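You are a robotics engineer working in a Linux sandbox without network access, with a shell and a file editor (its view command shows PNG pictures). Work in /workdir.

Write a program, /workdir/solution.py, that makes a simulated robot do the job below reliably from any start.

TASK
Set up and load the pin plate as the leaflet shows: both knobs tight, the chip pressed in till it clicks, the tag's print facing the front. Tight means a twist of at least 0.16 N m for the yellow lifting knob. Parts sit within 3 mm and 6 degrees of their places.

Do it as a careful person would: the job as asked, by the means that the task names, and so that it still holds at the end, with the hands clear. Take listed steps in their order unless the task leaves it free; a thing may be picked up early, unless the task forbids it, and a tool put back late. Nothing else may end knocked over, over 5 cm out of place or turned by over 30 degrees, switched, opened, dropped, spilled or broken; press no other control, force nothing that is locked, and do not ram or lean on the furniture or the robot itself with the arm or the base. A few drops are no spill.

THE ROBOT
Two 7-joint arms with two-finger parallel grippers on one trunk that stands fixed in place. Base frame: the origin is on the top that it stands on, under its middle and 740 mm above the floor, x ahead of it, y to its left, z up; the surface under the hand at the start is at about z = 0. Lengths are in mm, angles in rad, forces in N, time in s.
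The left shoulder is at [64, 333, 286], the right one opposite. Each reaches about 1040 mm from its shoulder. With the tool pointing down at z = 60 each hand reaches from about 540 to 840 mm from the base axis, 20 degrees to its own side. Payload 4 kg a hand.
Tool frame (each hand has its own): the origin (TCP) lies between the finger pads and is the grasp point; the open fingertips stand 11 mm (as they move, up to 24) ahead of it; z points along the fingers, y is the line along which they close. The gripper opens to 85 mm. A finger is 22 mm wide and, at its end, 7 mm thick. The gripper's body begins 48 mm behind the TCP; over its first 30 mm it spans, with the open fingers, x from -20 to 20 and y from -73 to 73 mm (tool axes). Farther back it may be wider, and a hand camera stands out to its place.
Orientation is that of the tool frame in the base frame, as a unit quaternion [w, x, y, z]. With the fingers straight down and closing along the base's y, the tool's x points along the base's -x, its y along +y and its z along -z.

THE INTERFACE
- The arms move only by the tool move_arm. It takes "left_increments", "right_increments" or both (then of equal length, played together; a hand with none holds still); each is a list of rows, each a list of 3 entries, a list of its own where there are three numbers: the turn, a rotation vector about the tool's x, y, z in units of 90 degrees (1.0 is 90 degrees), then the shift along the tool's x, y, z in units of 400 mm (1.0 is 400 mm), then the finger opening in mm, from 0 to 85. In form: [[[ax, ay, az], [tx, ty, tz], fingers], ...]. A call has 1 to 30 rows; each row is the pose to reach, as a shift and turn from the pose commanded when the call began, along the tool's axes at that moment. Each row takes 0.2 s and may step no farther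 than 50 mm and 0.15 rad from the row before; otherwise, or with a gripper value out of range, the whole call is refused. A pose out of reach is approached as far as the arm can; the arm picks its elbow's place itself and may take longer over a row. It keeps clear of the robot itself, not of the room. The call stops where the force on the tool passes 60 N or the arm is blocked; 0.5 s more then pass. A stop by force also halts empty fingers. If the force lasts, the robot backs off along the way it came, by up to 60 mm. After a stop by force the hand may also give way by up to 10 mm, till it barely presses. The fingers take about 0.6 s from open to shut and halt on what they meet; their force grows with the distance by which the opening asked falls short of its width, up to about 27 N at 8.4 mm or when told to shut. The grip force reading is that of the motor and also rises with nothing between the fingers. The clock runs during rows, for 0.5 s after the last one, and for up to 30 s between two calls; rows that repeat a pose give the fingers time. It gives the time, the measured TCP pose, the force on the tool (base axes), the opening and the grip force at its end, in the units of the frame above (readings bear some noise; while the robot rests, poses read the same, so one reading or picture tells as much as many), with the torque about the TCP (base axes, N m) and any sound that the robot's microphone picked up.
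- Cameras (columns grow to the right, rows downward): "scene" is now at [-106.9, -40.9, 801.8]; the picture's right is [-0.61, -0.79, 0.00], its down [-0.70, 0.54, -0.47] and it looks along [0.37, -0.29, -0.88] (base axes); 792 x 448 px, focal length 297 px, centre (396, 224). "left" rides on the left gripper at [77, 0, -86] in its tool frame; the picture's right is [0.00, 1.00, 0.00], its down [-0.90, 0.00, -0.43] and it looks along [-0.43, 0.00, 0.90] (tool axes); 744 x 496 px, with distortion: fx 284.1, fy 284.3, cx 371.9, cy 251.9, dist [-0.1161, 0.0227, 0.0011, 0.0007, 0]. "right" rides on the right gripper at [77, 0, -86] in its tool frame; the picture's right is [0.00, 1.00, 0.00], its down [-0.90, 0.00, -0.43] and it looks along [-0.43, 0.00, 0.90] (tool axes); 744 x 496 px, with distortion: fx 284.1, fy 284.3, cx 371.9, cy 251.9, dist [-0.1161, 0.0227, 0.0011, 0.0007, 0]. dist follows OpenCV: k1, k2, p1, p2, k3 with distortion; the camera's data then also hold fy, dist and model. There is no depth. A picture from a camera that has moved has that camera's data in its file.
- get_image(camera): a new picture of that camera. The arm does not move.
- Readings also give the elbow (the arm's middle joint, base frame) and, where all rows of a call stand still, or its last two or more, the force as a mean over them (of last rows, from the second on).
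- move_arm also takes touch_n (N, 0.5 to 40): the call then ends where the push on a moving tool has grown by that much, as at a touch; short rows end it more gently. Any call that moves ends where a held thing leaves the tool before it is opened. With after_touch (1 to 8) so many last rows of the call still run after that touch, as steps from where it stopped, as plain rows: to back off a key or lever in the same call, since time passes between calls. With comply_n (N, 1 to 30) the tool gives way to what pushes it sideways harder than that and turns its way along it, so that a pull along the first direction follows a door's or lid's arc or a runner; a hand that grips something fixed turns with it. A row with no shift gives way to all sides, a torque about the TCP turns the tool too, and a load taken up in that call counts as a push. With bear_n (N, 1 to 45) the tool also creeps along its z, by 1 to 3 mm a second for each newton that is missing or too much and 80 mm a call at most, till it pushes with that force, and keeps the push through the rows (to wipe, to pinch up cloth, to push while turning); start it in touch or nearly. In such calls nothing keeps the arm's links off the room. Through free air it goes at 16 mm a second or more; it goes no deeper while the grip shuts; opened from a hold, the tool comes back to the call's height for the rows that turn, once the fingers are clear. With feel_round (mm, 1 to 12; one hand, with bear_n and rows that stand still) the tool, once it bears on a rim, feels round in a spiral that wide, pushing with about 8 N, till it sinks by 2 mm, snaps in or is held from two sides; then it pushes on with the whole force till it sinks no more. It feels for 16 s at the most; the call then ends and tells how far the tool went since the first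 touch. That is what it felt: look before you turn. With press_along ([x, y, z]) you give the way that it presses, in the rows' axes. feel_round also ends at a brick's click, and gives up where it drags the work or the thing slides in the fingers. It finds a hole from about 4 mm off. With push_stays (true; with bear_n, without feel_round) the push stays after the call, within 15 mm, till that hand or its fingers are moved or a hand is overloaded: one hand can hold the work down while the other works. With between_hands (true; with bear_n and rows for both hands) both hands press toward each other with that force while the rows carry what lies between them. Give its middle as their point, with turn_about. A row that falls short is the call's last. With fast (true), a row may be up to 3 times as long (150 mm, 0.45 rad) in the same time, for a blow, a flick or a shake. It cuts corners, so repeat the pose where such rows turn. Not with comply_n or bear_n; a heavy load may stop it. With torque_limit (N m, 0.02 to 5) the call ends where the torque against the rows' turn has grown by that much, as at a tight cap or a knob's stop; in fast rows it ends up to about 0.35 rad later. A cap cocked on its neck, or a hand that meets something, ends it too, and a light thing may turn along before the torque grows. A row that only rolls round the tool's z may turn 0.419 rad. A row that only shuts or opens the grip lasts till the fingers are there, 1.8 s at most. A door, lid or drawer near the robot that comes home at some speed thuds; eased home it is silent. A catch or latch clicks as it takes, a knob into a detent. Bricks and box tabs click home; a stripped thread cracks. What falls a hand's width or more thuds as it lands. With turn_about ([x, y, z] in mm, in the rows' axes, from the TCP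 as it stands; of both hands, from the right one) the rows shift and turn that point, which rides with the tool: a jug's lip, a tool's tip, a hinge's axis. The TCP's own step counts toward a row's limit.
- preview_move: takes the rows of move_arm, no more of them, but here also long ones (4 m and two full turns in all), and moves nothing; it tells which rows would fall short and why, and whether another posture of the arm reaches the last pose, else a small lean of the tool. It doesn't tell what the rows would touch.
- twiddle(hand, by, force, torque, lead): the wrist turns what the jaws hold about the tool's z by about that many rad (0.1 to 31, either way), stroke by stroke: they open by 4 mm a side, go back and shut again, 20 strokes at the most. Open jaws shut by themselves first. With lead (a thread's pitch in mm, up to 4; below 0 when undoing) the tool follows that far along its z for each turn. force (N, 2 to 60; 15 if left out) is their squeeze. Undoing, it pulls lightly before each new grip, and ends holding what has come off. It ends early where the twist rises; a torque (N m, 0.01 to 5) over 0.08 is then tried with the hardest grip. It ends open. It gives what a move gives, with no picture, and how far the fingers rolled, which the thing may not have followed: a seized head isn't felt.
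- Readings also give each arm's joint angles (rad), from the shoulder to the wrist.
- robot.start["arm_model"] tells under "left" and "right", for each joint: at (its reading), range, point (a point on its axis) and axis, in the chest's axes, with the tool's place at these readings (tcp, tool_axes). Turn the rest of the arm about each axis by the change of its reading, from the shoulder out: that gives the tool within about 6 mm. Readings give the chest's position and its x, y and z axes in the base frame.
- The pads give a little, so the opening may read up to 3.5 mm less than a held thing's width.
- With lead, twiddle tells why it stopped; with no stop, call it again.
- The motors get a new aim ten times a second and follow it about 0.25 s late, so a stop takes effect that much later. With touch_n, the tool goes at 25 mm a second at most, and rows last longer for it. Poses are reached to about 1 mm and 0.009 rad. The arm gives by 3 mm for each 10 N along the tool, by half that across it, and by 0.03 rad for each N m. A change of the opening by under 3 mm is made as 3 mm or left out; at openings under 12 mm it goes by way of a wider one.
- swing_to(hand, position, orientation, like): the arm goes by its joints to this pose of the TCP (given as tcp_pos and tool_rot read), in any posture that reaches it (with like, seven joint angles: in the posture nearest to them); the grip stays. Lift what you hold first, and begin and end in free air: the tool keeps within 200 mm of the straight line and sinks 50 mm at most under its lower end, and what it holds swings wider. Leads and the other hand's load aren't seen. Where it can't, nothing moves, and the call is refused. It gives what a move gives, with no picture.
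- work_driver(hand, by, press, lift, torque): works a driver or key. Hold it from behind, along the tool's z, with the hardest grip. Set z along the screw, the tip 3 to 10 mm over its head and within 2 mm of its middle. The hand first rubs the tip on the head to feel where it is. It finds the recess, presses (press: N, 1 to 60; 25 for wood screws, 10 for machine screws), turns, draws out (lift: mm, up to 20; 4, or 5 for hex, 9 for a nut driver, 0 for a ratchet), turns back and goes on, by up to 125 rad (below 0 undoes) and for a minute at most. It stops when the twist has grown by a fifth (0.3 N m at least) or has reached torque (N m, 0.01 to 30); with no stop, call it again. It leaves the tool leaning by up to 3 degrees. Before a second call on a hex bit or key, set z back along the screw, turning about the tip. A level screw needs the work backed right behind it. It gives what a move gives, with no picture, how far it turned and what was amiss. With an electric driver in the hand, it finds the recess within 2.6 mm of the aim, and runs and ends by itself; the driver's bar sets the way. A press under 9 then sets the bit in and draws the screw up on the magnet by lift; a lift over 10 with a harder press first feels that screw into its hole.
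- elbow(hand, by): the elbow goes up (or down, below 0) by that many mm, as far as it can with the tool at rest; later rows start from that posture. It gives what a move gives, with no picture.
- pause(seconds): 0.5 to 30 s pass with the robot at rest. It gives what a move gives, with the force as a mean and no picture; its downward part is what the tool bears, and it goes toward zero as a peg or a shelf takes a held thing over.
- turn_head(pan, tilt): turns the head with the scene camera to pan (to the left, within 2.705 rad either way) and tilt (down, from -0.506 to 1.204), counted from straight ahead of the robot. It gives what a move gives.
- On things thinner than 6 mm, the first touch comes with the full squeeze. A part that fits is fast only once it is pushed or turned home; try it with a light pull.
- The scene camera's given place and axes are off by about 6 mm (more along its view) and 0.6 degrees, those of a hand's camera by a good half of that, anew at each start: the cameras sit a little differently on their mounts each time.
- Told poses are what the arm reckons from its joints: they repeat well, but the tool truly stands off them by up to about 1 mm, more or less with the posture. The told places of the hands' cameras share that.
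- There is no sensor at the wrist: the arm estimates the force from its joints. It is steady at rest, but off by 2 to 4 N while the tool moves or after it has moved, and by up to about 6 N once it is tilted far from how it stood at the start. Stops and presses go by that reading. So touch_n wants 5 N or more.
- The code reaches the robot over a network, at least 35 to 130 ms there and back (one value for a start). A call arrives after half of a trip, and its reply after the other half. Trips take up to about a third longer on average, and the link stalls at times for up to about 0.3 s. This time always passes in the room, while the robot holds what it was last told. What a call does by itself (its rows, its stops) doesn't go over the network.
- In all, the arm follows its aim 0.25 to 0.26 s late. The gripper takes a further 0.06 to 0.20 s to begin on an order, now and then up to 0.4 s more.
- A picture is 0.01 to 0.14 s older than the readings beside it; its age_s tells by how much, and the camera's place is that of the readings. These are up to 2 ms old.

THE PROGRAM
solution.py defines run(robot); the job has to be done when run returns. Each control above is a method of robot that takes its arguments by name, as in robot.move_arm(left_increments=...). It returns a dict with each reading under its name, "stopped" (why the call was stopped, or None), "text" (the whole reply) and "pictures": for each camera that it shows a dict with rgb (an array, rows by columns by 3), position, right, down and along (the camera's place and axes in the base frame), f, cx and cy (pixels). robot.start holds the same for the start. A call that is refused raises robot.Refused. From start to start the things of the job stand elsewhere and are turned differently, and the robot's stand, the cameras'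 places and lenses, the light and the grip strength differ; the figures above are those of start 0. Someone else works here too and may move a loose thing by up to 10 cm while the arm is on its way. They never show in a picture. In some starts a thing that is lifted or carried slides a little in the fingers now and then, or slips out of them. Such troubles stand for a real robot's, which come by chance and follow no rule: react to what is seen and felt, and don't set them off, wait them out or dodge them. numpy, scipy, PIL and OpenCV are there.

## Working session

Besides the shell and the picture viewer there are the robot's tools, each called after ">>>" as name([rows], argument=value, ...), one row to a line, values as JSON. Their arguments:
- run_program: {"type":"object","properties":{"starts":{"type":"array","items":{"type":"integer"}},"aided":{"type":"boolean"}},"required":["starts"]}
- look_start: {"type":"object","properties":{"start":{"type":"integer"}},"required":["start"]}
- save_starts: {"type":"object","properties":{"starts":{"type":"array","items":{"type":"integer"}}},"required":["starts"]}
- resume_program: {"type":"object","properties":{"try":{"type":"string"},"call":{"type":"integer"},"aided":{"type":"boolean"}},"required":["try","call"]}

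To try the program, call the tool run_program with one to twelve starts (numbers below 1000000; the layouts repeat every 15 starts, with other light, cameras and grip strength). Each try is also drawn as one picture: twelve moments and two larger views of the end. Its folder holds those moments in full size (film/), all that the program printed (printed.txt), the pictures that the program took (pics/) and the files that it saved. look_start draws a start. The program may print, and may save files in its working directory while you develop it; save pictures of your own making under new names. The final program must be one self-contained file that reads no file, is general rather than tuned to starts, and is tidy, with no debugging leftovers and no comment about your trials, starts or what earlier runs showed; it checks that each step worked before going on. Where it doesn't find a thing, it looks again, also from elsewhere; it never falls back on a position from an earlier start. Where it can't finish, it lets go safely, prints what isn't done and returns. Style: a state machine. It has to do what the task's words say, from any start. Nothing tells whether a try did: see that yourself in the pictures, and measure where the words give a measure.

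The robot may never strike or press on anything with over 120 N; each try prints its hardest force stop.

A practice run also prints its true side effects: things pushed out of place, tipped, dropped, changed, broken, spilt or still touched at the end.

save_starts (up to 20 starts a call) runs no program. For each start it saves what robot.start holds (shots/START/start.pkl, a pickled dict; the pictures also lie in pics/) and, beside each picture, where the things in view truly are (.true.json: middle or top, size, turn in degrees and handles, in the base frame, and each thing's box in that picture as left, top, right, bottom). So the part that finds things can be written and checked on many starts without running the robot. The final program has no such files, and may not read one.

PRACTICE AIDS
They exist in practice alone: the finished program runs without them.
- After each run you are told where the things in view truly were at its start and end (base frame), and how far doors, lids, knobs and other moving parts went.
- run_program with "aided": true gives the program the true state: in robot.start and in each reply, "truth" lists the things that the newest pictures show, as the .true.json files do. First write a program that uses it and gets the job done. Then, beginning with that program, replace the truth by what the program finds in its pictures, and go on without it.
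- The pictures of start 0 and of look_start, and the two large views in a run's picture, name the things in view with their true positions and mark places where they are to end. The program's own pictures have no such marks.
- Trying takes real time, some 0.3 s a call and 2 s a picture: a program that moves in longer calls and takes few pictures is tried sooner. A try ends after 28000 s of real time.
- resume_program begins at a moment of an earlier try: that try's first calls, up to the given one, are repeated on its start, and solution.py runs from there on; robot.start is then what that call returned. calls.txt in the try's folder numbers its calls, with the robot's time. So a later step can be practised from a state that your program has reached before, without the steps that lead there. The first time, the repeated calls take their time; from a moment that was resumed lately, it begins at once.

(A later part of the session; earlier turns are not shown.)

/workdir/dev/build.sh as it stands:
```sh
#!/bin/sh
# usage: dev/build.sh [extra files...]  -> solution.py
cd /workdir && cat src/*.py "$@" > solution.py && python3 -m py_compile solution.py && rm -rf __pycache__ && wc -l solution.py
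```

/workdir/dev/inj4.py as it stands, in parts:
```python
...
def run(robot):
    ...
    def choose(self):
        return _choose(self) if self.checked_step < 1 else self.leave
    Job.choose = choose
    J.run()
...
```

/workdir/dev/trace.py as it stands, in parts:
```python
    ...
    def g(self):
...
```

>>> run_program(starts=[61,62,64,65,66,67,68,69,70,71,72,73], aided=true)

```text
start 61: the program ran to its end; ended at 490 s after 187 calls; force stops 0; side effects: none; picture: runs/049_start61/film.png
truly, at the start (base frame, mm): nest pin middle [286.0, -718.0, 25.0], turned 90.0 degrees; nest pin middle [286.0, -682.0, 25.0], turned 90.0 degrees; nest pin middle [250.0, -718.0, 25.0], turned 90.0 degrees; nest pin middle [286.0, -198.0, 25.0], turned 90.0 degrees; nest pin middle [286.0, -162.0, 25.0], turned 90.0 degrees; nest pin middle [250.0, -198.0, 25.0], turned 90.0 degrees; nest pin middle [250.0, -682.0, 25.0], turned 90.0 degrees; nest pin middle [214.0, -718.0, 25.0], turned 90.0 degrees; nest pin middle [214.0, -682.0, 25.0], turned 90.0 degrees; nest pin middle [250.0, -162.0, 25.0], turned 90.0 degrees; nest pin middle [214.0, -198.0, 25.0], turned 90.0 degrees; nest pin middle [214.0, -162.0, 25.0], turned 90.0 degrees; brass billet middle [196.0, -832.0, 30.0], turned 118.0 degrees; aluminium billet middle [357.0, -253.0, 30.0], turned -47.0 degrees; aluminium billet middle [1.0, -846.0, 30.0], turned -70.0 degrees; brass billet middle [44.0, -413.0, 30.0], turned 44.0 degrees
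truly, at the end (base frame, mm): nest pin middle [286.0, -718.0, 25.0], turned 90.0 degrees; nest pin middle [286.0, -682.0, 25.0], turned 90.0 degrees; nest pin middle [250.0, -718.0, 25.0], turned 90.0 degrees; nest pin middle [286.0, -198.0, 25.0], turned 90.0 degrees; nest pin middle [286.0, -162.0, 25.0], turned 90.0 degrees; nest pin middle [250.0, -198.0, 25.0], turned 90.0 degrees; nest pin middle [250.0, -682.0, 25.0], turned 90.0 degrees; nest pin middle [214.0, -718.0, 25.0], turned 90.0 degrees; nest pin middle [214.0, -682.0, 25.0], turned 90.0 degrees; nest pin middle [250.0, -162.0, 25.0], turned 90.0 degrees; nest pin middle [214.0, -198.0, 25.0], turned 90.0 degrees; nest pin middle [214.0, -162.0, 25.0], turned 90.0 degrees; brass billet middle [196.0, -832.0, 30.0], turned 118.0 degrees; aluminium billet middle [357.0, -253.0, 30.0], turned -47.0 degrees; aluminium billet middle [1.0, -846.0, 30.0], turned -70.0 degrees; brass billet middle [44.0, -413.0, 30.0], turned 44.0 degrees
drops 0 setbacks 8 done 00000

start 62: the program ran to its end; ended at 674 s after 263 calls; force stops 0; side effects: none; picture: runs/049_start62/film.png
truly, at the start (base frame, mm): nest pin middle [286.0, -668.0, 25.0], turned 90.0 degrees; nest pin middle [286.0, -632.0, 25.0], turned 90.0 degrees; nest pin middle [250.0, -668.0, 25.0], turned 90.0 degrees; nest pin middle [286.0, -148.0, 25.0], turned 90.0 degrees; nest pin middle [286.0, -112.0, 25.0], turned 90.0 degrees; nest pin middle [250.0, -148.0, 25.0], turned 90.0 degrees; nest pin middle [250.0, -632.0, 25.0], turned 90.0 degrees; nest pin middle [214.0, -668.0, 25.0], turned 90.0 degrees; nest pin middle [207.0, -594.0, 6.0], turned 5.0 degrees; nest pin middle [250.0, -112.0, 25.0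], turned 90.0 degrees; nest pin middle [214.0, -148.0, 25.0], turned 90.0 degrees; nest pin middle [214.0, -112.0, 25.0], turned 90.0 degrees; brass billet middle [47.0, -774.0, 30.0], turned 32.0 degrees; aluminium billet middle [31.0, -107.0, 30.0], turned 83.0 degrees; aluminium billet middle [317.0, -537.0, 30.0], turned 56.0 degrees; brass billet middle [110.0, -203.0, 30.0], turned 72.0 degrees
truly, at the end (base frame, mm): nest pin middle [286.0, -668.0, 25.0], turned 90.0 degrees; nest pin middle [286.0, -632.0, 25.0], turned 90.0 degrees; nest pin middle [250.0, -668.0, 25.0], turned 90.0 degrees; nest pin middle [286.0, -148.0, 25.0], turned 90.0 degrees; nest pin middle [286.0, -112.0, 25.0], turned 90.0 degrees; nest pin middle [250.0, -148.0, 25.0], turned 90.0 degrees; nest pin middle [250.0, -632.0, 25.0], turned 90.0 degrees; nest pin middle [214.0, -668.0, 25.0], turned 90.0 degrees; nest pin middle [131.0, -338.0, 29.0], turned 52.0 degrees; nest pin middle [250.0, -112.0, 25.0], turned 90.0 degrees; nest pin middle [214.0, -148.0, 25.0], turned 90.0 degrees; nest pin middle [214.0, -112.0, 25.0], turned 90.0 degrees; brass billet middle [47.0, -774.0, 30.0], turned 32.0 degrees; aluminium billet middle [31.0, -107.0, 30.0], turned 83.0 degrees; aluminium billet middle [317.0, -537.0, 30.0], turned 56.0 degrees; brass billet middle [110.0, -203.0, 30.0], turned 72.0 degrees
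drops 1 setbacks 8 done 10000

start 64: the program ran to its end; ended at 454 s after 180 calls; force stops 0; side effects: none; picture: runs/049_start64/film.png
truly, at the start (base frame, mm): nest pin middle [286.0, -668.0, 25.0], turned 90.0 degrees; nest pin middle [286.0, -632.0, 25.0], turned 90.0 degrees; nest pin middle [250.0, -668.0, 25.0], turned 90.0 degrees; nest pin middle [286.0, -148.0, 25.0], turned 90.0 degrees; nest pin middle [286.0, -112.0, 25.0], turned 90.0 degrees; nest pin middle [250.0, -148.0, 25.0], turned 90.0 degrees; nest pin middle [250.0, -632.0, 25.0], turned 90.0 degrees; nest pin middle [214.0, -668.0, 25.0], turned 90.0 degrees; nest pin middle [214.0, -632.0, 25.0], turned 90.0 degrees; nest pin middle [250.0, -112.0, 25.0], turned 90.0 degrees; nest pin middle [214.0, -148.0, 25.0], turned 90.0 degrees; nest pin middle [214.0, -112.0, 25.0], turned 90.0 degrees; brass billet middle [279.0, -774.0, 30.0], turned 66.0 degrees; aluminium billet middle [357.0, -246.0, 30.0], turned -49.0 degrees; aluminium billet middle [363.0, -687.0, 30.0], turned -43.0 degrees; brass billet middle [332.0, -57.0, 30.0], turned -56.0 degrees
truly, at the end (base frame, mm): nest pin middle [286.0, -668.0, 25.0], turned 90.0 degrees; nest pin middle [286.0, -632.0, 25.0], turned 90.0 degrees; nest pin middle [250.0, -668.0, 25.0], turned 90.0 degrees; nest pin middle [286.0, -148.0, 25.0], turned 90.0 degrees; nest pin middle [286.0, -112.0, 25.0], turned 90.0 degrees; nest pin middle [250.0, -148.0, 25.0], turned 90.0 degrees; nest pin middle [250.0, -632.0, 25.0], turned 90.0 degrees; nest pin middle [214.0, -668.0, 25.0], turned 90.0 degrees; nest pin middle [214.0, -632.0, 25.0], turned 90.0 degrees; nest pin middle [250.0, -112.0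, 25.0], turned 90.0 degrees; nest pin middle [214.0, -148.0, 25.0], turned 90.0 degrees; nest pin middle [214.0, -112.0, 25.0], turned 90.0 degrees; brass billet middle [279.0, -774.0, 30.0], turned 66.0 degrees; aluminium billet middle [357.0, -246.0, 30.0], turned -49.0 degrees; aluminium billet middle [363.0, -687.0, 30.0], turned -43.0 degrees; brass billet middle [332.0, -57.0, 30.0], turned -56.0 degrees
drops 0 setbacks 8 done 00000

start 65: the program ran to its end; ended at 512 s after 212 calls; force stops 0; side effects: none; picture: runs/049_start65/film.png
truly, at the start (base frame, mm): nest pin middle [294.0, -715.0, 6.0], turned 1.0 degrees; nest pin middle [286.0, -632.0, 25.0], turned 90.0 degrees; nest pin middle [250.0, -668.0, 25.0], turned 90.0 degrees; nest pin middle [286.0, -148.0, 25.0], turned 90.0 degrees; nest pin middle [286.0, -112.0, 25.0], turned 90.0 degrees; nest pin middle [250.0, -148.0, 25.0], turned 90.0 degrees; nest pin middle [250.0, -632.0, 25.0], turned 90.0 degrees; nest pin middle [214.0, -668.0, 25.0], turned 90.0 degrees; nest pin middle [214.0, -632.0, 25.0], turned 90.0 degrees; nest pin middle [250.0, -112.0, 25.0], turned 90.0 degrees; nest pin middle [214.0, -148.0, 25.0], turned 90.0 degrees; nest pin middle [214.0, -112.0, 25.0], turned 90.0 degrees; brass billet middle [157.0, -776.0, 30.0], turned 41.0 degrees; aluminium billet middle [340.0, -293.0, 30.0], turned -179.0 degrees; aluminium billet middle [8.0, -784.0, 30.0], turned 142.0 degrees; brass billet middle [142.0, 13.0, 30.0], turned 45.0 degrees
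truly, at the end (base frame, mm): nest pin middle [140.0, -417.0, 29.0], turned -122.0 degrees; nest pin middle [286.0, -632.0, 25.0], turned 90.0 degrees; nest pin middle [250.0, -668.0, 25.0], turned 90.0 degrees; nest pin middle [286.0, -148.0, 25.0], turned 90.0 degrees; nest pin middle [286.0, -112.0, 25.0], turned 90.0 degrees; nest pin middle [250.0, -148.0, 25.0], turned 90.0 degrees; nest pin middle [250.0, -632.0, 25.0], turned 90.0 degrees; nest pin middle [214.0, -668.0, 25.0], turned 90.0 degrees; nest pin middle [214.0, -632.0, 25.0], turned 90.0 degrees; nest pin middle [250.0, -112.0, 25.0], turned 90.0 degrees; nest pin middle [214.0, -148.0, 25.0], turned 90.0 degrees; nest pin middle [214.0, -112.0, 25.0], turned 90.0 degrees; brass billet middle [157.0, -776.0, 30.0], turned 41.0 degrees; aluminium billet middle [340.0, -293.0, 30.0], turned -179.0 degrees; aluminium billet middle [8.0, -784.0, 30.0], turned 142.0 degrees; brass billet middle [142.0, 13.0, 30.0], turned 45.0 degrees
drops 0 setbacks 8 done 01000

start 66: the program ran to its end; ended at 441 s after 187 calls; force stops 0; side effects: none; picture: runs/049_start66/film.png
truly, at the start (base frame, mm): nest pin middle [286.0, -668.0, 25.0], turned 90.0 degrees; nest pin middle [286.0, -632.0, 25.0], turned 90.0 degrees; nest pin middle [250.0, -668.0, 25.0], turned 90.0 degrees; nest pin middle [286.0, -148.0, 25.0], turned 90.0 degrees; nest pin middle [286.0, -112.0, 25.0], turned 90.0 degrees; nest pin middle [250.0, -148.0, 25.0], turned 90.0 degrees; nest pin middle [250.0, -632.0, 25.0], turned 90.0 degrees; nest pin middle [214.0, -668.0, 25.0], turned 90.0 degrees; nest pin middle [214.0, -632.0, 25.0], turned 90.0 degrees; nest pin middle [250.0, -112.0,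 25.0], turned 90.0 degrees; nest pin middle [214.0, -148.0, 25.0], turned 90.0 degrees; nest pin middle [214.0, -112.0, 25.0], turned 90.0 degrees; brass billet middle [334.0, -534.0, 30.0], turned 38.0 degrees; aluminium billet middle [48.0, -204.0, 30.0], turned 142.0 degrees; aluminium billet middle [107.0, -724.0, 30.0], turned -1.0 degrees; brass billet middle [318.0, -292.0, 30.0], turned -83.0 degrees
truly, at the end (base frame, mm): nest pin middle [286.0, -668.0, 25.0], turned 90.0 degrees; nest pin middle [286.0, -632.0, 25.0], turned 90.0 degrees; nest pin middle [250.0, -668.0, 25.0], turned 90.0 degrees; nest pin middle [286.0, -148.0, 25.0], turned 90.0 degrees; nest pin middle [286.0, -112.0, 25.0], turned 90.0 degrees; nest pin middle [250.0, -148.0, 25.0], turned 90.0 degrees; nest pin middle [250.0, -632.0, 25.0], turned 90.0 degrees; nest pin middle [214.0, -668.0, 25.0], turned 90.0 degrees; nest pin middle [214.0, -632.0, 25.0], turned 90.0 degrees; nest pin middle [250.0, -112.0, 25.0], turned 90.0 degrees; nest pin middle [214.0, -148.0, 25.0], turned 90.0 degrees; nest pin middle [214.0, -112.0, 25.0], turned 90.0 degrees; brass billet middle [334.0, -534.0, 30.0], turned 38.0 degrees; aluminium billet middle [48.0, -204.0, 30.0], turned 142.0 degrees; aluminium billet middle [107.0, -724.0, 30.0], turned -1.0 degrees; brass billet middle [318.0, -292.0, 30.0], turned -83.0 degrees
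drops 0 setbacks 8 done 00000

start 67: the program ran to its end; ended at 720 s after 287 calls; force stops 0; side effects: none; picture: runs/049_start67/film.png
truly, at the start (base frame, mm): nest pin middle [286.0, -668.0, 25.0], turned 90.0 degrees; nest pin middle [286.0, -632.0, 25.0], turned 90.0 degrees; nest pin middle [250.0, -668.0, 25.0], turned 90.0 degrees; nest pin middle [297.0, -197.0, 6.0], turned 177.0 degrees; nest pin middle [286.0, -112.0, 25.0], turned 90.0 degrees; nest pin middle [250.0, -148.0, 25.0], turned 90.0 degrees; nest pin middle [250.0, -632.0, 25.0], turned 90.0 degrees; nest pin middle [214.0, -668.0, 25.0], turned 90.0 degrees; nest pin middle [214.0, -632.0, 25.0], turned 90.0 degrees; nest pin middle [250.0, -112.0, 25.0], turned 90.0 degrees; nest pin middle [214.0, -148.0, 25.0], turned 90.0 degrees; nest pin middle [214.0, -112.0, 25.0], turned 90.0 degrees; brass billet middle [338.0, -772.0, 30.0], turned -149.0 degrees; aluminium billet middle [83.0, -237.0, 30.0], turned 19.0 degrees; aluminium billet middle [145.0, -812.0, 30.0], turned 19.0 degrees; brass billet middle [344.0, -230.0, 30.0], turned 98.0 degrees
truly, at the end (base frame, mm): nest pin middle [286.0, -668.0, 25.0], turned 90.0 degrees; nest pin middle [286.0, -632.0, 25.0], turned 90.0 degrees; nest pin middle [250.0, -668.0, 25.0], turned 90.0 degrees; nest pin middle [223.0, -442.0, 29.0], turned -33.0 degrees; nest pin middle [286.0, -112.0, 25.0], turned 90.0 degrees; nest pin middle [250.0, -148.0, 25.0], turned 90.0 degrees; nest pin middle [250.0, -632.0, 25.0], turned 90.0 degrees; nest pin middle [214.0, -668.0, 25.0], turned 90.0 degrees; nest pin middle [214.0, -632.0, 25.0], turned 90.0 degrees; nest pin middle [250.0, -112.0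, 25.0], turned 90.0 degrees; nest pin middle [214.0, -148.0, 25.0], turned 90.0 degrees; nest pin middle [214.0, -112.0, 25.0], turned 90.0 degrees; brass billet middle [338.0, -772.0, 30.0], turned -149.0 degrees; aluminium billet middle [83.0, -237.0, 30.0], turned 19.0 degrees; aluminium billet middle [145.0, -812.0, 30.0], turned 19.0 degrees; brass billet middle [344.0, -230.0, 30.0], turned 98.0 degrees
drops 1 setbacks 9 done 10000

start 68: the program ran to its end; ended at 445 s after 187 calls; force stops 0; side effects: none; picture: runs/049_start68/film.png
truly, at the start (base frame, mm): nest pin middle [286.0, -768.0, 25.0], turned 90.0 degrees; nest pin middle [286.0, -732.0, 25.0], turned 90.0 degrees; nest pin middle [250.0, -768.0, 25.0], turned 90.0 degrees; nest pin middle [286.0, -248.0, 25.0], turned 90.0 degrees; nest pin middle [286.0, -212.0, 25.0], turned 90.0 degrees; nest pin middle [250.0, -248.0, 25.0], turned 90.0 degrees; nest pin middle [250.0, -732.0, 25.0], turned 90.0 degrees; nest pin middle [214.0, -768.0, 25.0], turned 90.0 degrees; nest pin middle [214.0, -732.0, 25.0], turned 90.0 degrees; nest pin middle [250.0, -212.0, 25.0], turned 90.0 degrees; nest pin middle [214.0, -248.0, 25.0], turned 90.0 degrees; nest pin middle [214.0, -212.0, 25.0], turned 90.0 degrees; brass billet middle [175.0, -835.0, 30.0], turned -33.0 degrees; aluminium billet middle [152.0, -130.0, 30.0], turned -4.0 degrees; aluminium billet middle [113.0, -692.0, 30.0], turned 136.0 degrees; brass billet middle [53.0, -424.0, 30.0], turned -47.0 degrees
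truly, at the end (base frame, mm): nest pin middle [286.0, -768.0, 25.0], turned 90.0 degrees; nest pin middle [286.0, -732.0, 25.0], turned 90.0 degrees; nest pin middle [250.0, -768.0, 25.0], turned 90.0 degrees; nest pin middle [286.0, -248.0, 25.0], turned 90.0 degrees; nest pin middle [286.0, -212.0, 25.0], turned 90.0 degrees; nest pin middle [250.0, -248.0, 25.0], turned 90.0 degrees; nest pin middle [250.0, -732.0, 25.0], turned 90.0 degrees; nest pin middle [214.0, -768.0, 25.0], turned 90.0 degrees; nest pin middle [214.0, -732.0, 25.0], turned 90.0 degrees; nest pin middle [250.0, -212.0, 25.0], turned 90.0 degrees; nest pin middle [214.0, -248.0, 25.0], turned 90.0 degrees; nest pin middle [214.0, -212.0, 25.0], turned 90.0 degrees; brass billet middle [175.0, -835.0, 30.0], turned -33.0 degrees; aluminium billet middle [152.0, -130.0, 30.0], turned -4.0 degrees; aluminium billet middle [113.0, -692.0, 30.0], turned 136.0 degrees; brass billet middle [53.0, -424.0, 30.0], turned -47.0 degrees
drops 0 setbacks 8 done 00000

start 69: the program ran to its end; ended at 481 s after 208 calls; force stops 0; side effects: none; picture: runs/049_start69/film.png
truly, at the start (base frame, mm): nest pin middle [286.0, -768.0, 25.0], turned 90.0 degrees; nest pin middle [272.0, -686.0, 6.0], turned 5.0 degrees; nest pin middle [250.0, -768.0, 25.0], turned 90.0 degrees; nest pin middle [286.0, -248.0, 25.0], turned 90.0 degrees; nest pin middle [286.0, -212.0, 25.0], turned 90.0 degrees; nest pin middle [250.0, -248.0, 25.0], turned 90.0 degrees; nest pin middle [250.0, -732.0, 25.0], turned 90.0 degrees; nest pin middle [214.0, -768.0, 25.0], turned 90.0 degrees; nest pin middle [214.0, -732.0, 25.0], turned 90.0 degrees; nest pin middle [250.0, -212.0, 25.0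], turned 90.0 degrees; nest pin middle [214.0, -248.0, 25.0], turned 90.0 degrees; nest pin middle [214.0, -212.0, 25.0], turned 90.0 degrees; brass billet middle [126.0, -668.0, 30.0], turned -34.0 degrees; aluminium billet middle [179.0, -92.0, 30.0], turned -88.0 degrees; aluminium billet middle [51.0, -595.0, 30.0], turned -115.0 degrees; brass billet middle [85.0, -518.0, 30.0], turned -42.0 degrees
truly, at the end (base frame, mm): nest pin middle [286.0, -768.0, 25.0], turned 90.0 degrees; nest pin middle [223.0, -542.0, 29.0], turned 173.0 degrees; nest pin middle [250.0, -768.0, 25.0], turned 90.0 degrees; nest pin middle [286.0, -248.0, 25.0], turned 90.0 degrees; nest pin middle [286.0, -212.0, 25.0], turned 90.0 degrees; nest pin middle [250.0, -248.0, 25.0], turned 90.0 degrees; nest pin middle [250.0, -732.0, 25.0], turned 90.0 degrees; nest pin middle [214.0, -768.0, 25.0], turned 90.0 degrees; nest pin middle [214.0, -732.0, 25.0], turned 90.0 degrees; nest pin middle [250.0, -212.0, 25.0], turned 90.0 degrees; nest pin middle [214.0, -248.0, 25.0], turned 90.0 degrees; nest pin middle [214.0, -212.0, 25.0], turned 90.0 degrees; brass billet middle [126.0, -668.0, 30.0], turned -34.0 degrees; aluminium billet middle [179.0, -92.0, 30.0], turned -88.0 degrees; aluminium billet middle [51.0, -595.0, 30.0], turned -115.0 degrees; brass billet middle [85.0, -518.0, 30.0], turned -42.0 degrees
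drops 0 setbacks 8 done 10000

start 70: the program ran to its end; ended at 456 s after 185 calls; force stops 0; side effects: none; picture: runs/049_start70/film.png
truly, at the start (base frame, mm): nest pin middle [286.0, -668.0, 25.0], turned 90.0 degrees; nest pin middle [286.0, -632.0, 25.0], turned 90.0 degrees; nest pin middle [250.0, -668.0, 25.0], turned 90.0 degrees; nest pin middle [286.0, -148.0, 25.0], turned 90.0 degrees; nest pin middle [286.0, -112.0, 25.0], turned 90.0 degrees; nest pin middle [250.0, -148.0, 25.0], turned 90.0 degrees; nest pin middle [250.0, -632.0, 25.0], turned 90.0 degrees; nest pin middle [214.0, -668.0, 25.0], turned 90.0 degrees; nest pin middle [214.0, -632.0, 25.0], turned 90.0 degrees; nest pin middle [250.0, -112.0, 25.0], turned 90.0 degrees; nest pin middle [214.0, -148.0, 25.0], turned 90.0 degrees; nest pin middle [214.0, -112.0, 25.0], turned 90.0 degrees; brass billet middle [240.0, -770.0, 30.0], turned 57.0 degrees; aluminium billet middle [152.0, 74.0, 30.0], turned 45.0 degrees; aluminium billet middle [65.0, -418.0, 30.0], turned -79.0 degrees; brass billet middle [328.0, -21.0, 30.0], turned -21.0 degrees
truly, at the end (base frame, mm): nest pin middle [286.0, -668.0, 25.0], turned 90.0 degrees; nest pin middle [286.0, -632.0, 25.0], turned 90.0 degrees; nest pin middle [250.0, -668.0, 25.0], turned 90.0 degrees; nest pin middle [286.0, -148.0, 25.0], turned 90.0 degrees; nest pin middle [286.0, -112.0, 25.0], turned 90.0 degrees; nest pin middle [250.0, -148.0, 25.0], turned 90.0 degrees; nest pin middle [250.0, -632.0, 25.0], turned 90.0 degrees; nest pin middle [214.0, -668.0, 25.0], turned 90.0 degrees; nest pin middle [214.0, -632.0, 25.0], turned 90.0 degrees; nest pin middle [250.0, -112.0, 25.0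], turned 90.0 degrees; nest pin middle [214.0, -148.0, 25.0], turned 90.0 degrees; nest pin middle [214.0, -112.0, 25.0], turned 90.0 degrees; brass billet middle [240.0, -770.0, 30.0], turned 57.0 degrees; aluminium billet middle [152.0, 74.0, 30.0], turned 45.0 degrees; aluminium billet middle [65.0, -418.0, 30.0], turned -79.0 degrees; brass billet middle [328.0, -21.0, 30.0], turned -21.0 degrees
drops 0 setbacks 8 done 00000

start 71: the program ran to its end; ended at 454 s after 180 calls; force stops 0; side effects: none; picture: runs/049_start71/film.png
truly, at the start (base frame, mm): nest pin middle [286.0, -668.0, 25.0], turned 90.0 degrees; nest pin middle [286.0, -632.0, 25.0], turned 90.0 degrees; nest pin middle [250.0, -668.0, 25.0], turned 90.0 degrees; nest pin middle [286.0, -148.0, 25.0], turned 90.0 degrees; nest pin middle [286.0, -112.0, 25.0], turned 90.0 degrees; nest pin middle [250.0, -148.0, 25.0], turned 90.0 degrees; nest pin middle [250.0, -632.0, 25.0], turned 90.0 degrees; nest pin middle [214.0, -668.0, 25.0], turned 90.0 degrees; nest pin middle [214.0, -632.0, 25.0], turned 90.0 degrees; nest pin middle [250.0, -112.0, 25.0], turned 90.0 degrees; nest pin middle [214.0, -148.0, 25.0], turned 90.0 degrees; nest pin middle [214.0, -112.0, 25.0], turned 90.0 degrees; brass billet middle [161.0, -847.0, 30.0], turned 59.0 degrees; aluminium billet middle [298.0, 11.0, 30.0], turned 159.0 degrees; aluminium billet middle [61.0, -422.0, 30.0], turned 180.0 degrees; brass billet middle [332.0, -71.0, 30.0], turned 14.0 degrees
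truly, at the end (base frame, mm): nest pin middle [286.0, -668.0, 25.0], turned 90.0 degrees; nest pin middle [286.0, -632.0, 25.0], turned 90.0 degrees; nest pin middle [250.0, -668.0, 25.0], turned 90.0 degrees; nest pin middle [286.0, -148.0, 25.0], turned 90.0 degrees; nest pin middle [286.0, -112.0, 25.0], turned 90.0 degrees; nest pin middle [250.0, -148.0, 25.0], turned 90.0 degrees; nest pin middle [250.0, -632.0, 25.0], turned 90.0 degrees; nest pin middle [214.0, -668.0, 25.0], turned 90.0 degrees; nest pin middle [214.0, -632.0, 25.0], turned 90.0 degrees; nest pin middle [250.0, -112.0, 25.0], turned 90.0 degrees; nest pin middle [214.0, -148.0, 25.0], turned 90.0 degrees; nest pin middle [214.0, -112.0, 25.0], turned 90.0 degrees; brass billet middle [161.0, -847.0, 30.0], turned 59.0 degrees; aluminium billet middle [298.0, 11.0, 30.0], turned 159.0 degrees; aluminium billet middle [61.0, -422.0, 30.0], turned 180.0 degrees; brass billet middle [332.0, -71.0, 30.0], turned 14.0 degrees
drops 0 setbacks 8 done 00000

start 72: the program ran to its end; ended at 456 s after 180 calls; force stops 0; side effects: none; picture: runs/049_start72/film.png
truly, at the start (base frame, mm): nest pin middle [286.0, -668.0, 25.0], turned 90.0 degrees; nest pin middle [286.0, -632.0, 25.0], turned 90.0 degrees; nest pin middle [250.0, -668.0, 25.0], turned 90.0 degrees; nest pin middle [286.0, -148.0, 25.0], turned 90.0 degrees; nest pin middle [286.0, -112.0, 25.0], turned 90.0 degrees; nest pin middle [250.0, -148.0, 25.0], turned 90.0 degrees; nest pin middle [250.0, -632.0, 25.0], turned 90.0 degrees; nest pin middle [214.0, -668.0, 25.0], turned 90.0 degrees; nest pin middle [214.0, -632.0, 25.0], turned 90.0 degrees; nest pin middle [250.0, -112.0, 25.0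], turned 90.0 degrees; nest pin middle [214.0, -148.0, 25.0], turned 90.0 degrees; nest pin middle [214.0, -112.0, 25.0], turned 90.0 degrees; brass billet middle [313.0, -446.0, 30.0], turned 135.0 degrees; aluminium billet middle [19.0, -201.0, 30.0], turned 104.0 degrees; aluminium billet middle [112.0, -781.0, 30.0], turned 96.0 degrees; brass billet middle [90.0, 72.0, 30.0], turned -115.0 degrees
truly, at the end (base frame, mm): nest pin middle [286.0, -668.0, 25.0], turned 90.0 degrees; nest pin middle [286.0, -632.0, 25.0], turned 90.0 degrees; nest pin middle [250.0, -668.0, 25.0], turned 90.0 degrees; nest pin middle [286.0, -148.0, 25.0], turned 90.0 degrees; nest pin middle [286.0, -112.0, 25.0], turned 90.0 degrees; nest pin middle [250.0, -148.0, 25.0], turned 90.0 degrees; nest pin middle [250.0, -632.0, 25.0], turned 90.0 degrees; nest pin middle [214.0, -668.0, 25.0], turned 90.0 degrees; nest pin middle [214.0, -632.0, 25.0], turned 90.0 degrees; nest pin middle [250.0, -112.0, 25.0], turned 90.0 degrees; nest pin middle [214.0, -148.0, 25.0], turned 90.0 degrees; nest pin middle [214.0, -112.0, 25.0], turned 90.0 degrees; brass billet middle [313.0, -446.0, 30.0], turned 135.0 degrees; aluminium billet middle [19.0, -201.0, 30.0], turned 104.0 degrees; aluminium billet middle [112.0, -781.0, 30.0], turned 96.0 degrees; brass billet middle [90.0, 72.0, 30.0], turned -115.0 degrees
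drops 0 setbacks 8 done 00000

start 73: the program ran to its end; ended at 450 s after 185 calls; force stops 0; side effects: none; picture: runs/049_start73/film.png
truly, at the start (base frame, mm): nest pin middle [286.0, -668.0, 25.0], turned 90.0 degrees; nest pin middle [286.0, -632.0, 25.0], turned 90.0 degrees; nest pin middle [250.0, -668.0, 25.0], turned 90.0 degrees; nest pin middle [286.0, -148.0, 25.0], turned 90.0 degrees; nest pin middle [286.0, -112.0, 25.0], turned 90.0 degrees; nest pin middle [250.0, -148.0, 25.0], turned 90.0 degrees; nest pin middle [250.0, -632.0, 25.0], turned 90.0 degrees; nest pin middle [214.0, -668.0, 25.0], turned 90.0 degrees; nest pin middle [214.0, -632.0, 25.0], turned 90.0 degrees; nest pin middle [250.0, -112.0, 25.0], turned 90.0 degrees; nest pin middle [214.0, -148.0, 25.0], turned 90.0 degrees; nest pin middle [214.0, -112.0, 25.0], turned 90.0 degrees; brass billet middle [344.0, -493.0, 30.0], turned 9.0 degrees; aluminium billet middle [253.0, -5.0, 30.0], turned -113.0 degrees; aluminium billet middle [257.0, -781.0, 30.0], turned -120.0 degrees; brass billet middle [160.0, 38.0, 30.0], turned 20.0 degrees
truly, at the end (base frame, mm): nest pin middle [286.0, -668.0, 25.0], turned 90.0 degrees; nest pin middle [286.0, -632.0, 25.0], turned 90.0 degrees; nest pin middle [250.0, -668.0, 25.0], turned 90.0 degrees; nest pin middle [286.0, -148.0, 25.0], turned 90.0 degrees; nest pin middle [286.0, -112.0, 25.0], turned 90.0 degrees; nest pin middle [250.0, -148.0, 25.0], turned 90.0 degrees; nest pin middle [250.0, -632.0, 25.0], turned 90.0 degrees; nest pin middle [214.0, -668.0, 25.0], turned 90.0 degrees; nest pin middle [214.0, -632.0, 25.0], turned 90.0 degrees; nest pin middle [250.0, -112.0, 25.0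], turned 90.0 degrees; nest pin middle [214.0, -148.0, 25.0], turned 90.0 degrees; nest pin middle [214.0, -112.0, 25.0], turned 90.0 degrees; brass billet middle [344.0, -493.0, 30.0], turned 9.0 degrees; aluminium billet middle [253.0, -5.0, 30.0], turned -113.0 degrees; aluminium billet middle [257.0, -781.0, 30.0], turned -120.0 degrees; brass billet middle [160.0, 38.0, 30.0], turned 20.0 degrees
drops 0 setbacks 8 done 00000
```

```bash
cd /workdir && grep -E "^(FETCH|PRINT|DROP|PRESS|TIGHTEN)|  done|  parts" runs/049_start61/log.txt | grep -v "Not done" | cut -c1-260 | head -12; tail -7 /tmp/t90.txt
```

```text
  parts [('pin', [213, -718, 25], 1), ('pin', [213, -682, 25], 1), ('pin', [249, -718, 25], 1), ('pin', [249, -682, 25], 1), ('pin', [285, -718, 25], 1), ('pin', [285, -682, 25], 1), ('pin', [214, -198, 25], 1), ('pin', [214, -162, 25], 1), ('pin', [250, -198,
  done [0, 0, 0, 0, 0, 0, 0, 0, 0, 0, 0, 0, 0, 0, 0, 0, 0, 0, 0, 0] cpu 8.3
PRINT choose: no pin is in sight and in reach
  parts [('pin', [213, -718, 25], 1), ('pin', [213, -682, 25], 1), ('pin', [249, -718, 25], 1), ('pin', [249, -682, 25], 1), ('pin', [285, -718, 25], 1), ('pin', [285, -682, 25], 1), ('pin', [214, -198, 25], 1), ('pin', [214, -162, 25], 1), ('pin', [250, -198,
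  done [0, 0, 0, 0, 0, 0, 0, 0, 0, 0, 0, 0, 0, 0, 0, 0, 0, 0, 0, 0] cpu 6.4
PRINT choose: no pin is in sight and in reach
  parts [('pin', [213, -718, 25], 1), ('pin', [213, -682, 25], 1), ('pin', [249, -718, 25], 1), ('pin', [249, -682, 25], 1), ('pin', [285, -718, 25], 1), ('pin', [285, -682, 25], 1), ('pin', [214, -198, 25], 1), ('pin', [214, -162, 25], 1), ('pin', [250, -198,
  done [0, 0, 0, 0, 0, 0, 0, 0, 0, 0, 0, 0, 0, 0, 0, 0, 0, 0, 0, 0] cpu 6.1
PRINT choose: no pin is in sight and in reach
  parts [('pin', [213, -718, 25], 1), ('pin', [213, -682, 25], 1), ('pin', [249, -718, 25], 1), ('pin', [249, -682, 25], 1), ('pin', [285, -718, 25], 1), ('pin', [285, -682, 25], 1), ('pin', [214, -198, 25], 1), ('pin', [214, -162, 25], 1), ('pin', [250, -198,
  done [0, 0, 0, 0, 0, 0, 0, 0, 0, 0, 0, 0, 0, 0, 0, 0, 0, 0, 0, 0] cpu 6.1
PRINT choose: no pin is in sight and in reach
7 p~2 p5 p1 p3 p2 p3 p2 p1 p1 p2 p2 p2 p1 k2 t2 c1 k~3 k3 b3 a3 a3 b3 | elbow -14 path -30 126s
8 p3 p1 p3 p2 p2 p2 p2 p2 p3 p2 p2 p2 c2 t1 k1 k~3 k3 b3 a2 a3 b3 | elbow 21 path -8 148s
9 p5 p2 p2 p2 p2 p2 p2 p1 p3 p2 p3 p2 k5 c1 t1 k1 b3 a2 a3 b2 | elbow -34 path -46 112s
10 p5 p2 p3 p2 p2 p2 p2 p1 p2 p1 p3 p2 k3 t2 c1 k3 b3 a3 a4 b2 | elbow -38 path -38 118s
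11 p5 p2 p3 p2 p2 p2 p2 p1 p3 p2 p2 p2 k3 t2 c2 k2 b3 a2 a3 b3 | elbow -16 path -16 113s
12 p5 p2 p3 p2 p2 p2 p2 p1 p2 p1 p2 p3 k3 t2 c2 k2 b3 a2 a3 b3 | elbow -6 path -8 110s
13 p5 p2 p3 p2 p2 p2 p2 p1 p2 p1 p2 p3 k2 t2 c2 k7 b3 a2 a3 b2 | elbow -196 path -196 101s
```

```bash
cd /workdir && python3 - <<'E'
s=open('dev/inj4.py').read()
s=s.replace("""        return _choose(self) if self.checked_step < 1 else self.leave
""","""        if self.checked_step >= 1: return self.leave
        every = self.goals; self.goals = [g for g in every if g.step < 1]
        try: return _choose(self)
        finally: self.goals = every
""")
open('dev/inj4.py','w').write(s)
E
dev/build.sh dev/trace.py dev/inj.py dev/inj3.py dev/inj4.py; tail -1 /tmp/t90.txt
```

```text
2425 solution.py
13 p5 p2 p3 p2 p2 p2 p2 p1 p2 p1 p2 p3 k2 t2 c2 k7 b3 a2 a3 b2 | elbow -196 path -196 101s
```

>>> run_program(starts=[61,62], aided=true)

```text
start 61: the program ran to its end; ended at 1015 s after 513 calls; force stops 0; side effects: none; picture: runs/050_start61/film.png
truly, at the start (base frame, mm): nest pin middle [286.0, -718.0, 25.0], turned 90.0 degrees; nest pin middle [286.0, -682.0, 25.0], turned 90.0 degrees; nest pin middle [250.0, -718.0, 25.0], turned 90.0 degrees; nest pin middle [286.0, -198.0, 25.0], turned 90.0 degrees; nest pin middle [286.0, -162.0, 25.0], turned 90.0 degrees; nest pin middle [250.0, -198.0, 25.0], turned 90.0 degrees; nest pin middle [250.0, -682.0, 25.0], turned 90.0 degrees; nest pin middle [214.0, -718.0, 25.0], turned 90.0 degrees; nest pin middle [214.0, -682.0, 25.0], turned 90.0 degrees; nest pin middle [250.0, -162.0, 25.0], turned 90.0 degrees; nest pin middle [214.0, -198.0, 25.0], turned 90.0 degrees; nest pin middle [214.0, -162.0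, 25.0], turned 90.0 degrees; brass billet middle [196.0, -832.0, 30.0], turned 118.0 degrees; aluminium billet middle [357.0, -253.0, 30.0], turned -47.0 degrees; aluminium billet middle [1.0, -846.0, 30.0], turned -70.0 degrees; brass billet middle [44.0, -413.0, 30.0], turned 44.0 degrees
truly, at the end (base frame, mm): nest pin middle [165.0, -368.0, 29.0], turned 78.0 degrees; nest pin middle [131.0, -388.0, 29.0], turned 22.0 degrees; nest pin middle [250.0, -718.0, 25.0], turned 90.0 degrees; nest pin middle [286.0, -198.0, 25.0], turned 90.0 degrees; nest pin middle [286.0, -162.0, 25.0], turned 90.0 degrees; nest pin middle [250.0, -198.0, 25.0], turned 90.0 degrees; nest pin middle [165.0, -408.0, 29.0], turned 16.0 degrees; nest pin middle [214.0, -718.0, 25.0], turned 90.0 degrees; nest pin middle [214.0, -682.0, 25.0], turned 90.0 degrees; nest pin middle [250.0, -162.0, 25.0], turned 90.0 degrees; nest pin middle [214.0, -198.0, 25.0], turned 90.0 degrees; nest pin middle [214.0, -162.0, 25.0], turned 90.0 degrees; brass billet middle [153.0, -388.0, 50.0], turned 131.0 degrees; aluminium billet middle [357.0, -253.0, 30.0], turned -47.0 degrees; aluminium billet middle [1.0, -846.0, 30.0], turned -70.0 degrees; brass billet middle [44.0, -413.0, 30.0], turned 44.0 degrees
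drops 4 setbacks 4 done 11111

start 62: the program ran to its end; ended at 1056 s after 500 calls; force stops 0; side effects: none; picture: runs/050_start62/film.png
truly, at the start (base frame, mm): nest pin middle [286.0, -668.0, 25.0], turned 90.0 degrees; nest pin middle [286.0, -632.0, 25.0], turned 90.0 degrees; nest pin middle [250.0, -668.0, 25.0], turned 90.0 degrees; nest pin middle [286.0, -148.0, 25.0], turned 90.0 degrees; nest pin middle [286.0, -112.0, 25.0], turned 90.0 degrees; nest pin middle [250.0, -148.0, 25.0], turned 90.0 degrees; nest pin middle [250.0, -632.0, 25.0], turned 90.0 degrees; nest pin middle [214.0, -668.0, 25.0], turned 90.0 degrees; nest pin middle [207.0, -594.0, 6.0], turned 5.0 degrees; nest pin middle [250.0, -112.0, 25.0], turned 90.0 degrees; nest pin middle [214.0, -148.0, 25.0], turned 90.0 degrees; nest pin middle [214.0, -112.0, 25.0], turned 90.0 degrees; brass billet middle [47.0, -774.0, 30.0], turned 32.0 degrees; aluminium billet middle [31.0, -107.0, 30.0], turned 83.0 degrees; aluminium billet middle [317.0, -537.0, 30.0], turned 56.0 degrees; brass billet middle [110.0, -203.0, 30.0], turned 72.0 degrees
truly, at the end (base frame, mm): nest pin middle [286.0, -668.0, 25.0], turned 90.0 degrees; nest pin middle [286.0, -632.0, 25.0], turned 90.0 degrees; nest pin middle [250.0, -668.0, 25.0], turned 90.0 degrees; nest pin middle [286.0, -148.0, 25.0], turned 90.0 degrees; nest pin middle [183.0, -442.0, 29.0], turned 105.0 degrees; nest pin middle [250.0, -148.0, 25.0], turned 90.0 degrees; nest pin middle [250.0, -632.0, 25.0], turned 90.0 degrees; nest pin middle [140.0, -467.0, 29.0], turned -166.0 degrees; nest pin middle [139.0, -417.0, 29.0], turned 61.0 degrees; nest pin middle [250.0, -112.0, 25.0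], turned 90.0 degrees; nest pin middle [214.0, -148.0, 25.0], turned 90.0 degrees; nest pin middle [214.0, -112.0, 25.0], turned 90.0 degrees; brass billet middle [47.0, -774.0, 30.0], turned 32.0 degrees; aluminium billet middle [31.0, -107.0, 30.0], turned 83.0 degrees; aluminium billet middle [154.0, -442.0, 50.0], turned 58.0 degrees; brass billet middle [110.0, -203.0, 30.0], turned 72.0 degrees
drops 5 setbacks 5 done 11111
```

```bash
cd /workdir && tail -2 /tmp/t90.txt; pgrep -fa t90; for s in 61 62; do grep -E "^(DROP|DRAG)|PRINT|TRUE" runs/050_start$s/log.txt | grep -v -E "Not done|on purpose" | cut -c1-150; done
```

```text
13 p5 p2 p3 p2 p2 p2 p2 p1 p2 p1 p2 p3 k2 t2 c2 k7 b3 a2 a3 b2 | elbow -196 path -196 101s
14 p5 p2 p3 p2 p2 p2 p2 p1 p2 p1 p3 p2 k2 t2 c1 k3 b3 a2 a3 b3 | elbow -55 path -55 90s
  TRUE blue soft jaw [300.0, 189.0, 17.0] tilt 0 yaw -90.0 MISSED 351.4 [0. 0. 1.]
  TRUE leaflet [-126.0, -488.0, 133.0] tilt 0 yaw 87.0 MISSED 212.9 [0. 0. 1.]
DROP 1 ('knob', 'lowlift') at [  77.3 -726.2   50.2]
DROP 2 ('knob', 'lift') at [  84.5 -729.3   55.4]
  TRUE yellow lifting knob [90.0, -656.0, 15.0] tilt 90 yaw 114.0 found 0.6 [0.91 0.41 0.  ]
PRINT A knob is tight: it holds against 0.78 N m.
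DROP 3 ('brass billet', 'lowdescent') at [ 159.6 -388.1  109.2]
  TRUE nest pin [166.0, -367.0, 29.0] tilt 4 yaw 78.0 found 0.2 [0. 0. 1.]
  TRUE nest pin [166.0, -409.0, 29.0] tilt 4 yaw 16.0 found 0.9 [0. 0. 1.]
  TRUE brass billet [169.0, -388.0, 53.0] tilt 31 yaw 86.0 found 1.9 [0.48 0.01 0.88]
DROP 4 ('brass billet', 'lowlift') at [ 282.  -101.6   82.4]
  TRUE blue soft jaw [220.0, 189.0, 17.0] tilt 0 yaw -90.0 MISSED 297.2 [0. 0. 1.]
  TRUE blue soft jaw [300.0, 189.0, 17.0] tilt 0 yaw -90.0 MISSED 293.4 [0. 0. 1.]
  TRUE blue soft jaw [140.0, 189.0, 17.0] tilt 0 yaw -90.0 MISSED 321.6 [0. 0. 1.]
  TRUE nest pin [207.0, -594.0, 6.0] tilt 90 yaw 5.0 found 1.3 [-0.09  1.    0.  ]
DROP 1 ('pin', 'lowdescent') at [ 190.  -432.2   63. ]
DROP 2 ('knob', 'lowdescent') at [ 201.9 -520.    73.7]
  TRUE yellow lifting knob [182.0, -463.0, 35.0] tilt 90 yaw 77.0 found 1.6 [-0.98  0.2   0.  ]
DROP 3 ('knob', 'lowlift') at [ 358.2 -379.6   50.7]
  TRUE leaflet [-119.0, -478.0, 133.0] tilt 0 yaw 94.0 MISSED 280.0 [0. 0. 1.]
PRINT A knob is tight: it holds against 0.59 N m.
DROP 4 ('aluminium billet', 'lift') at [ 317.8 -536.2  113.6]
DROP 5 ('aluminium billet', 'lowdescent') at [ 151.9 -440.6   95.3]
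```

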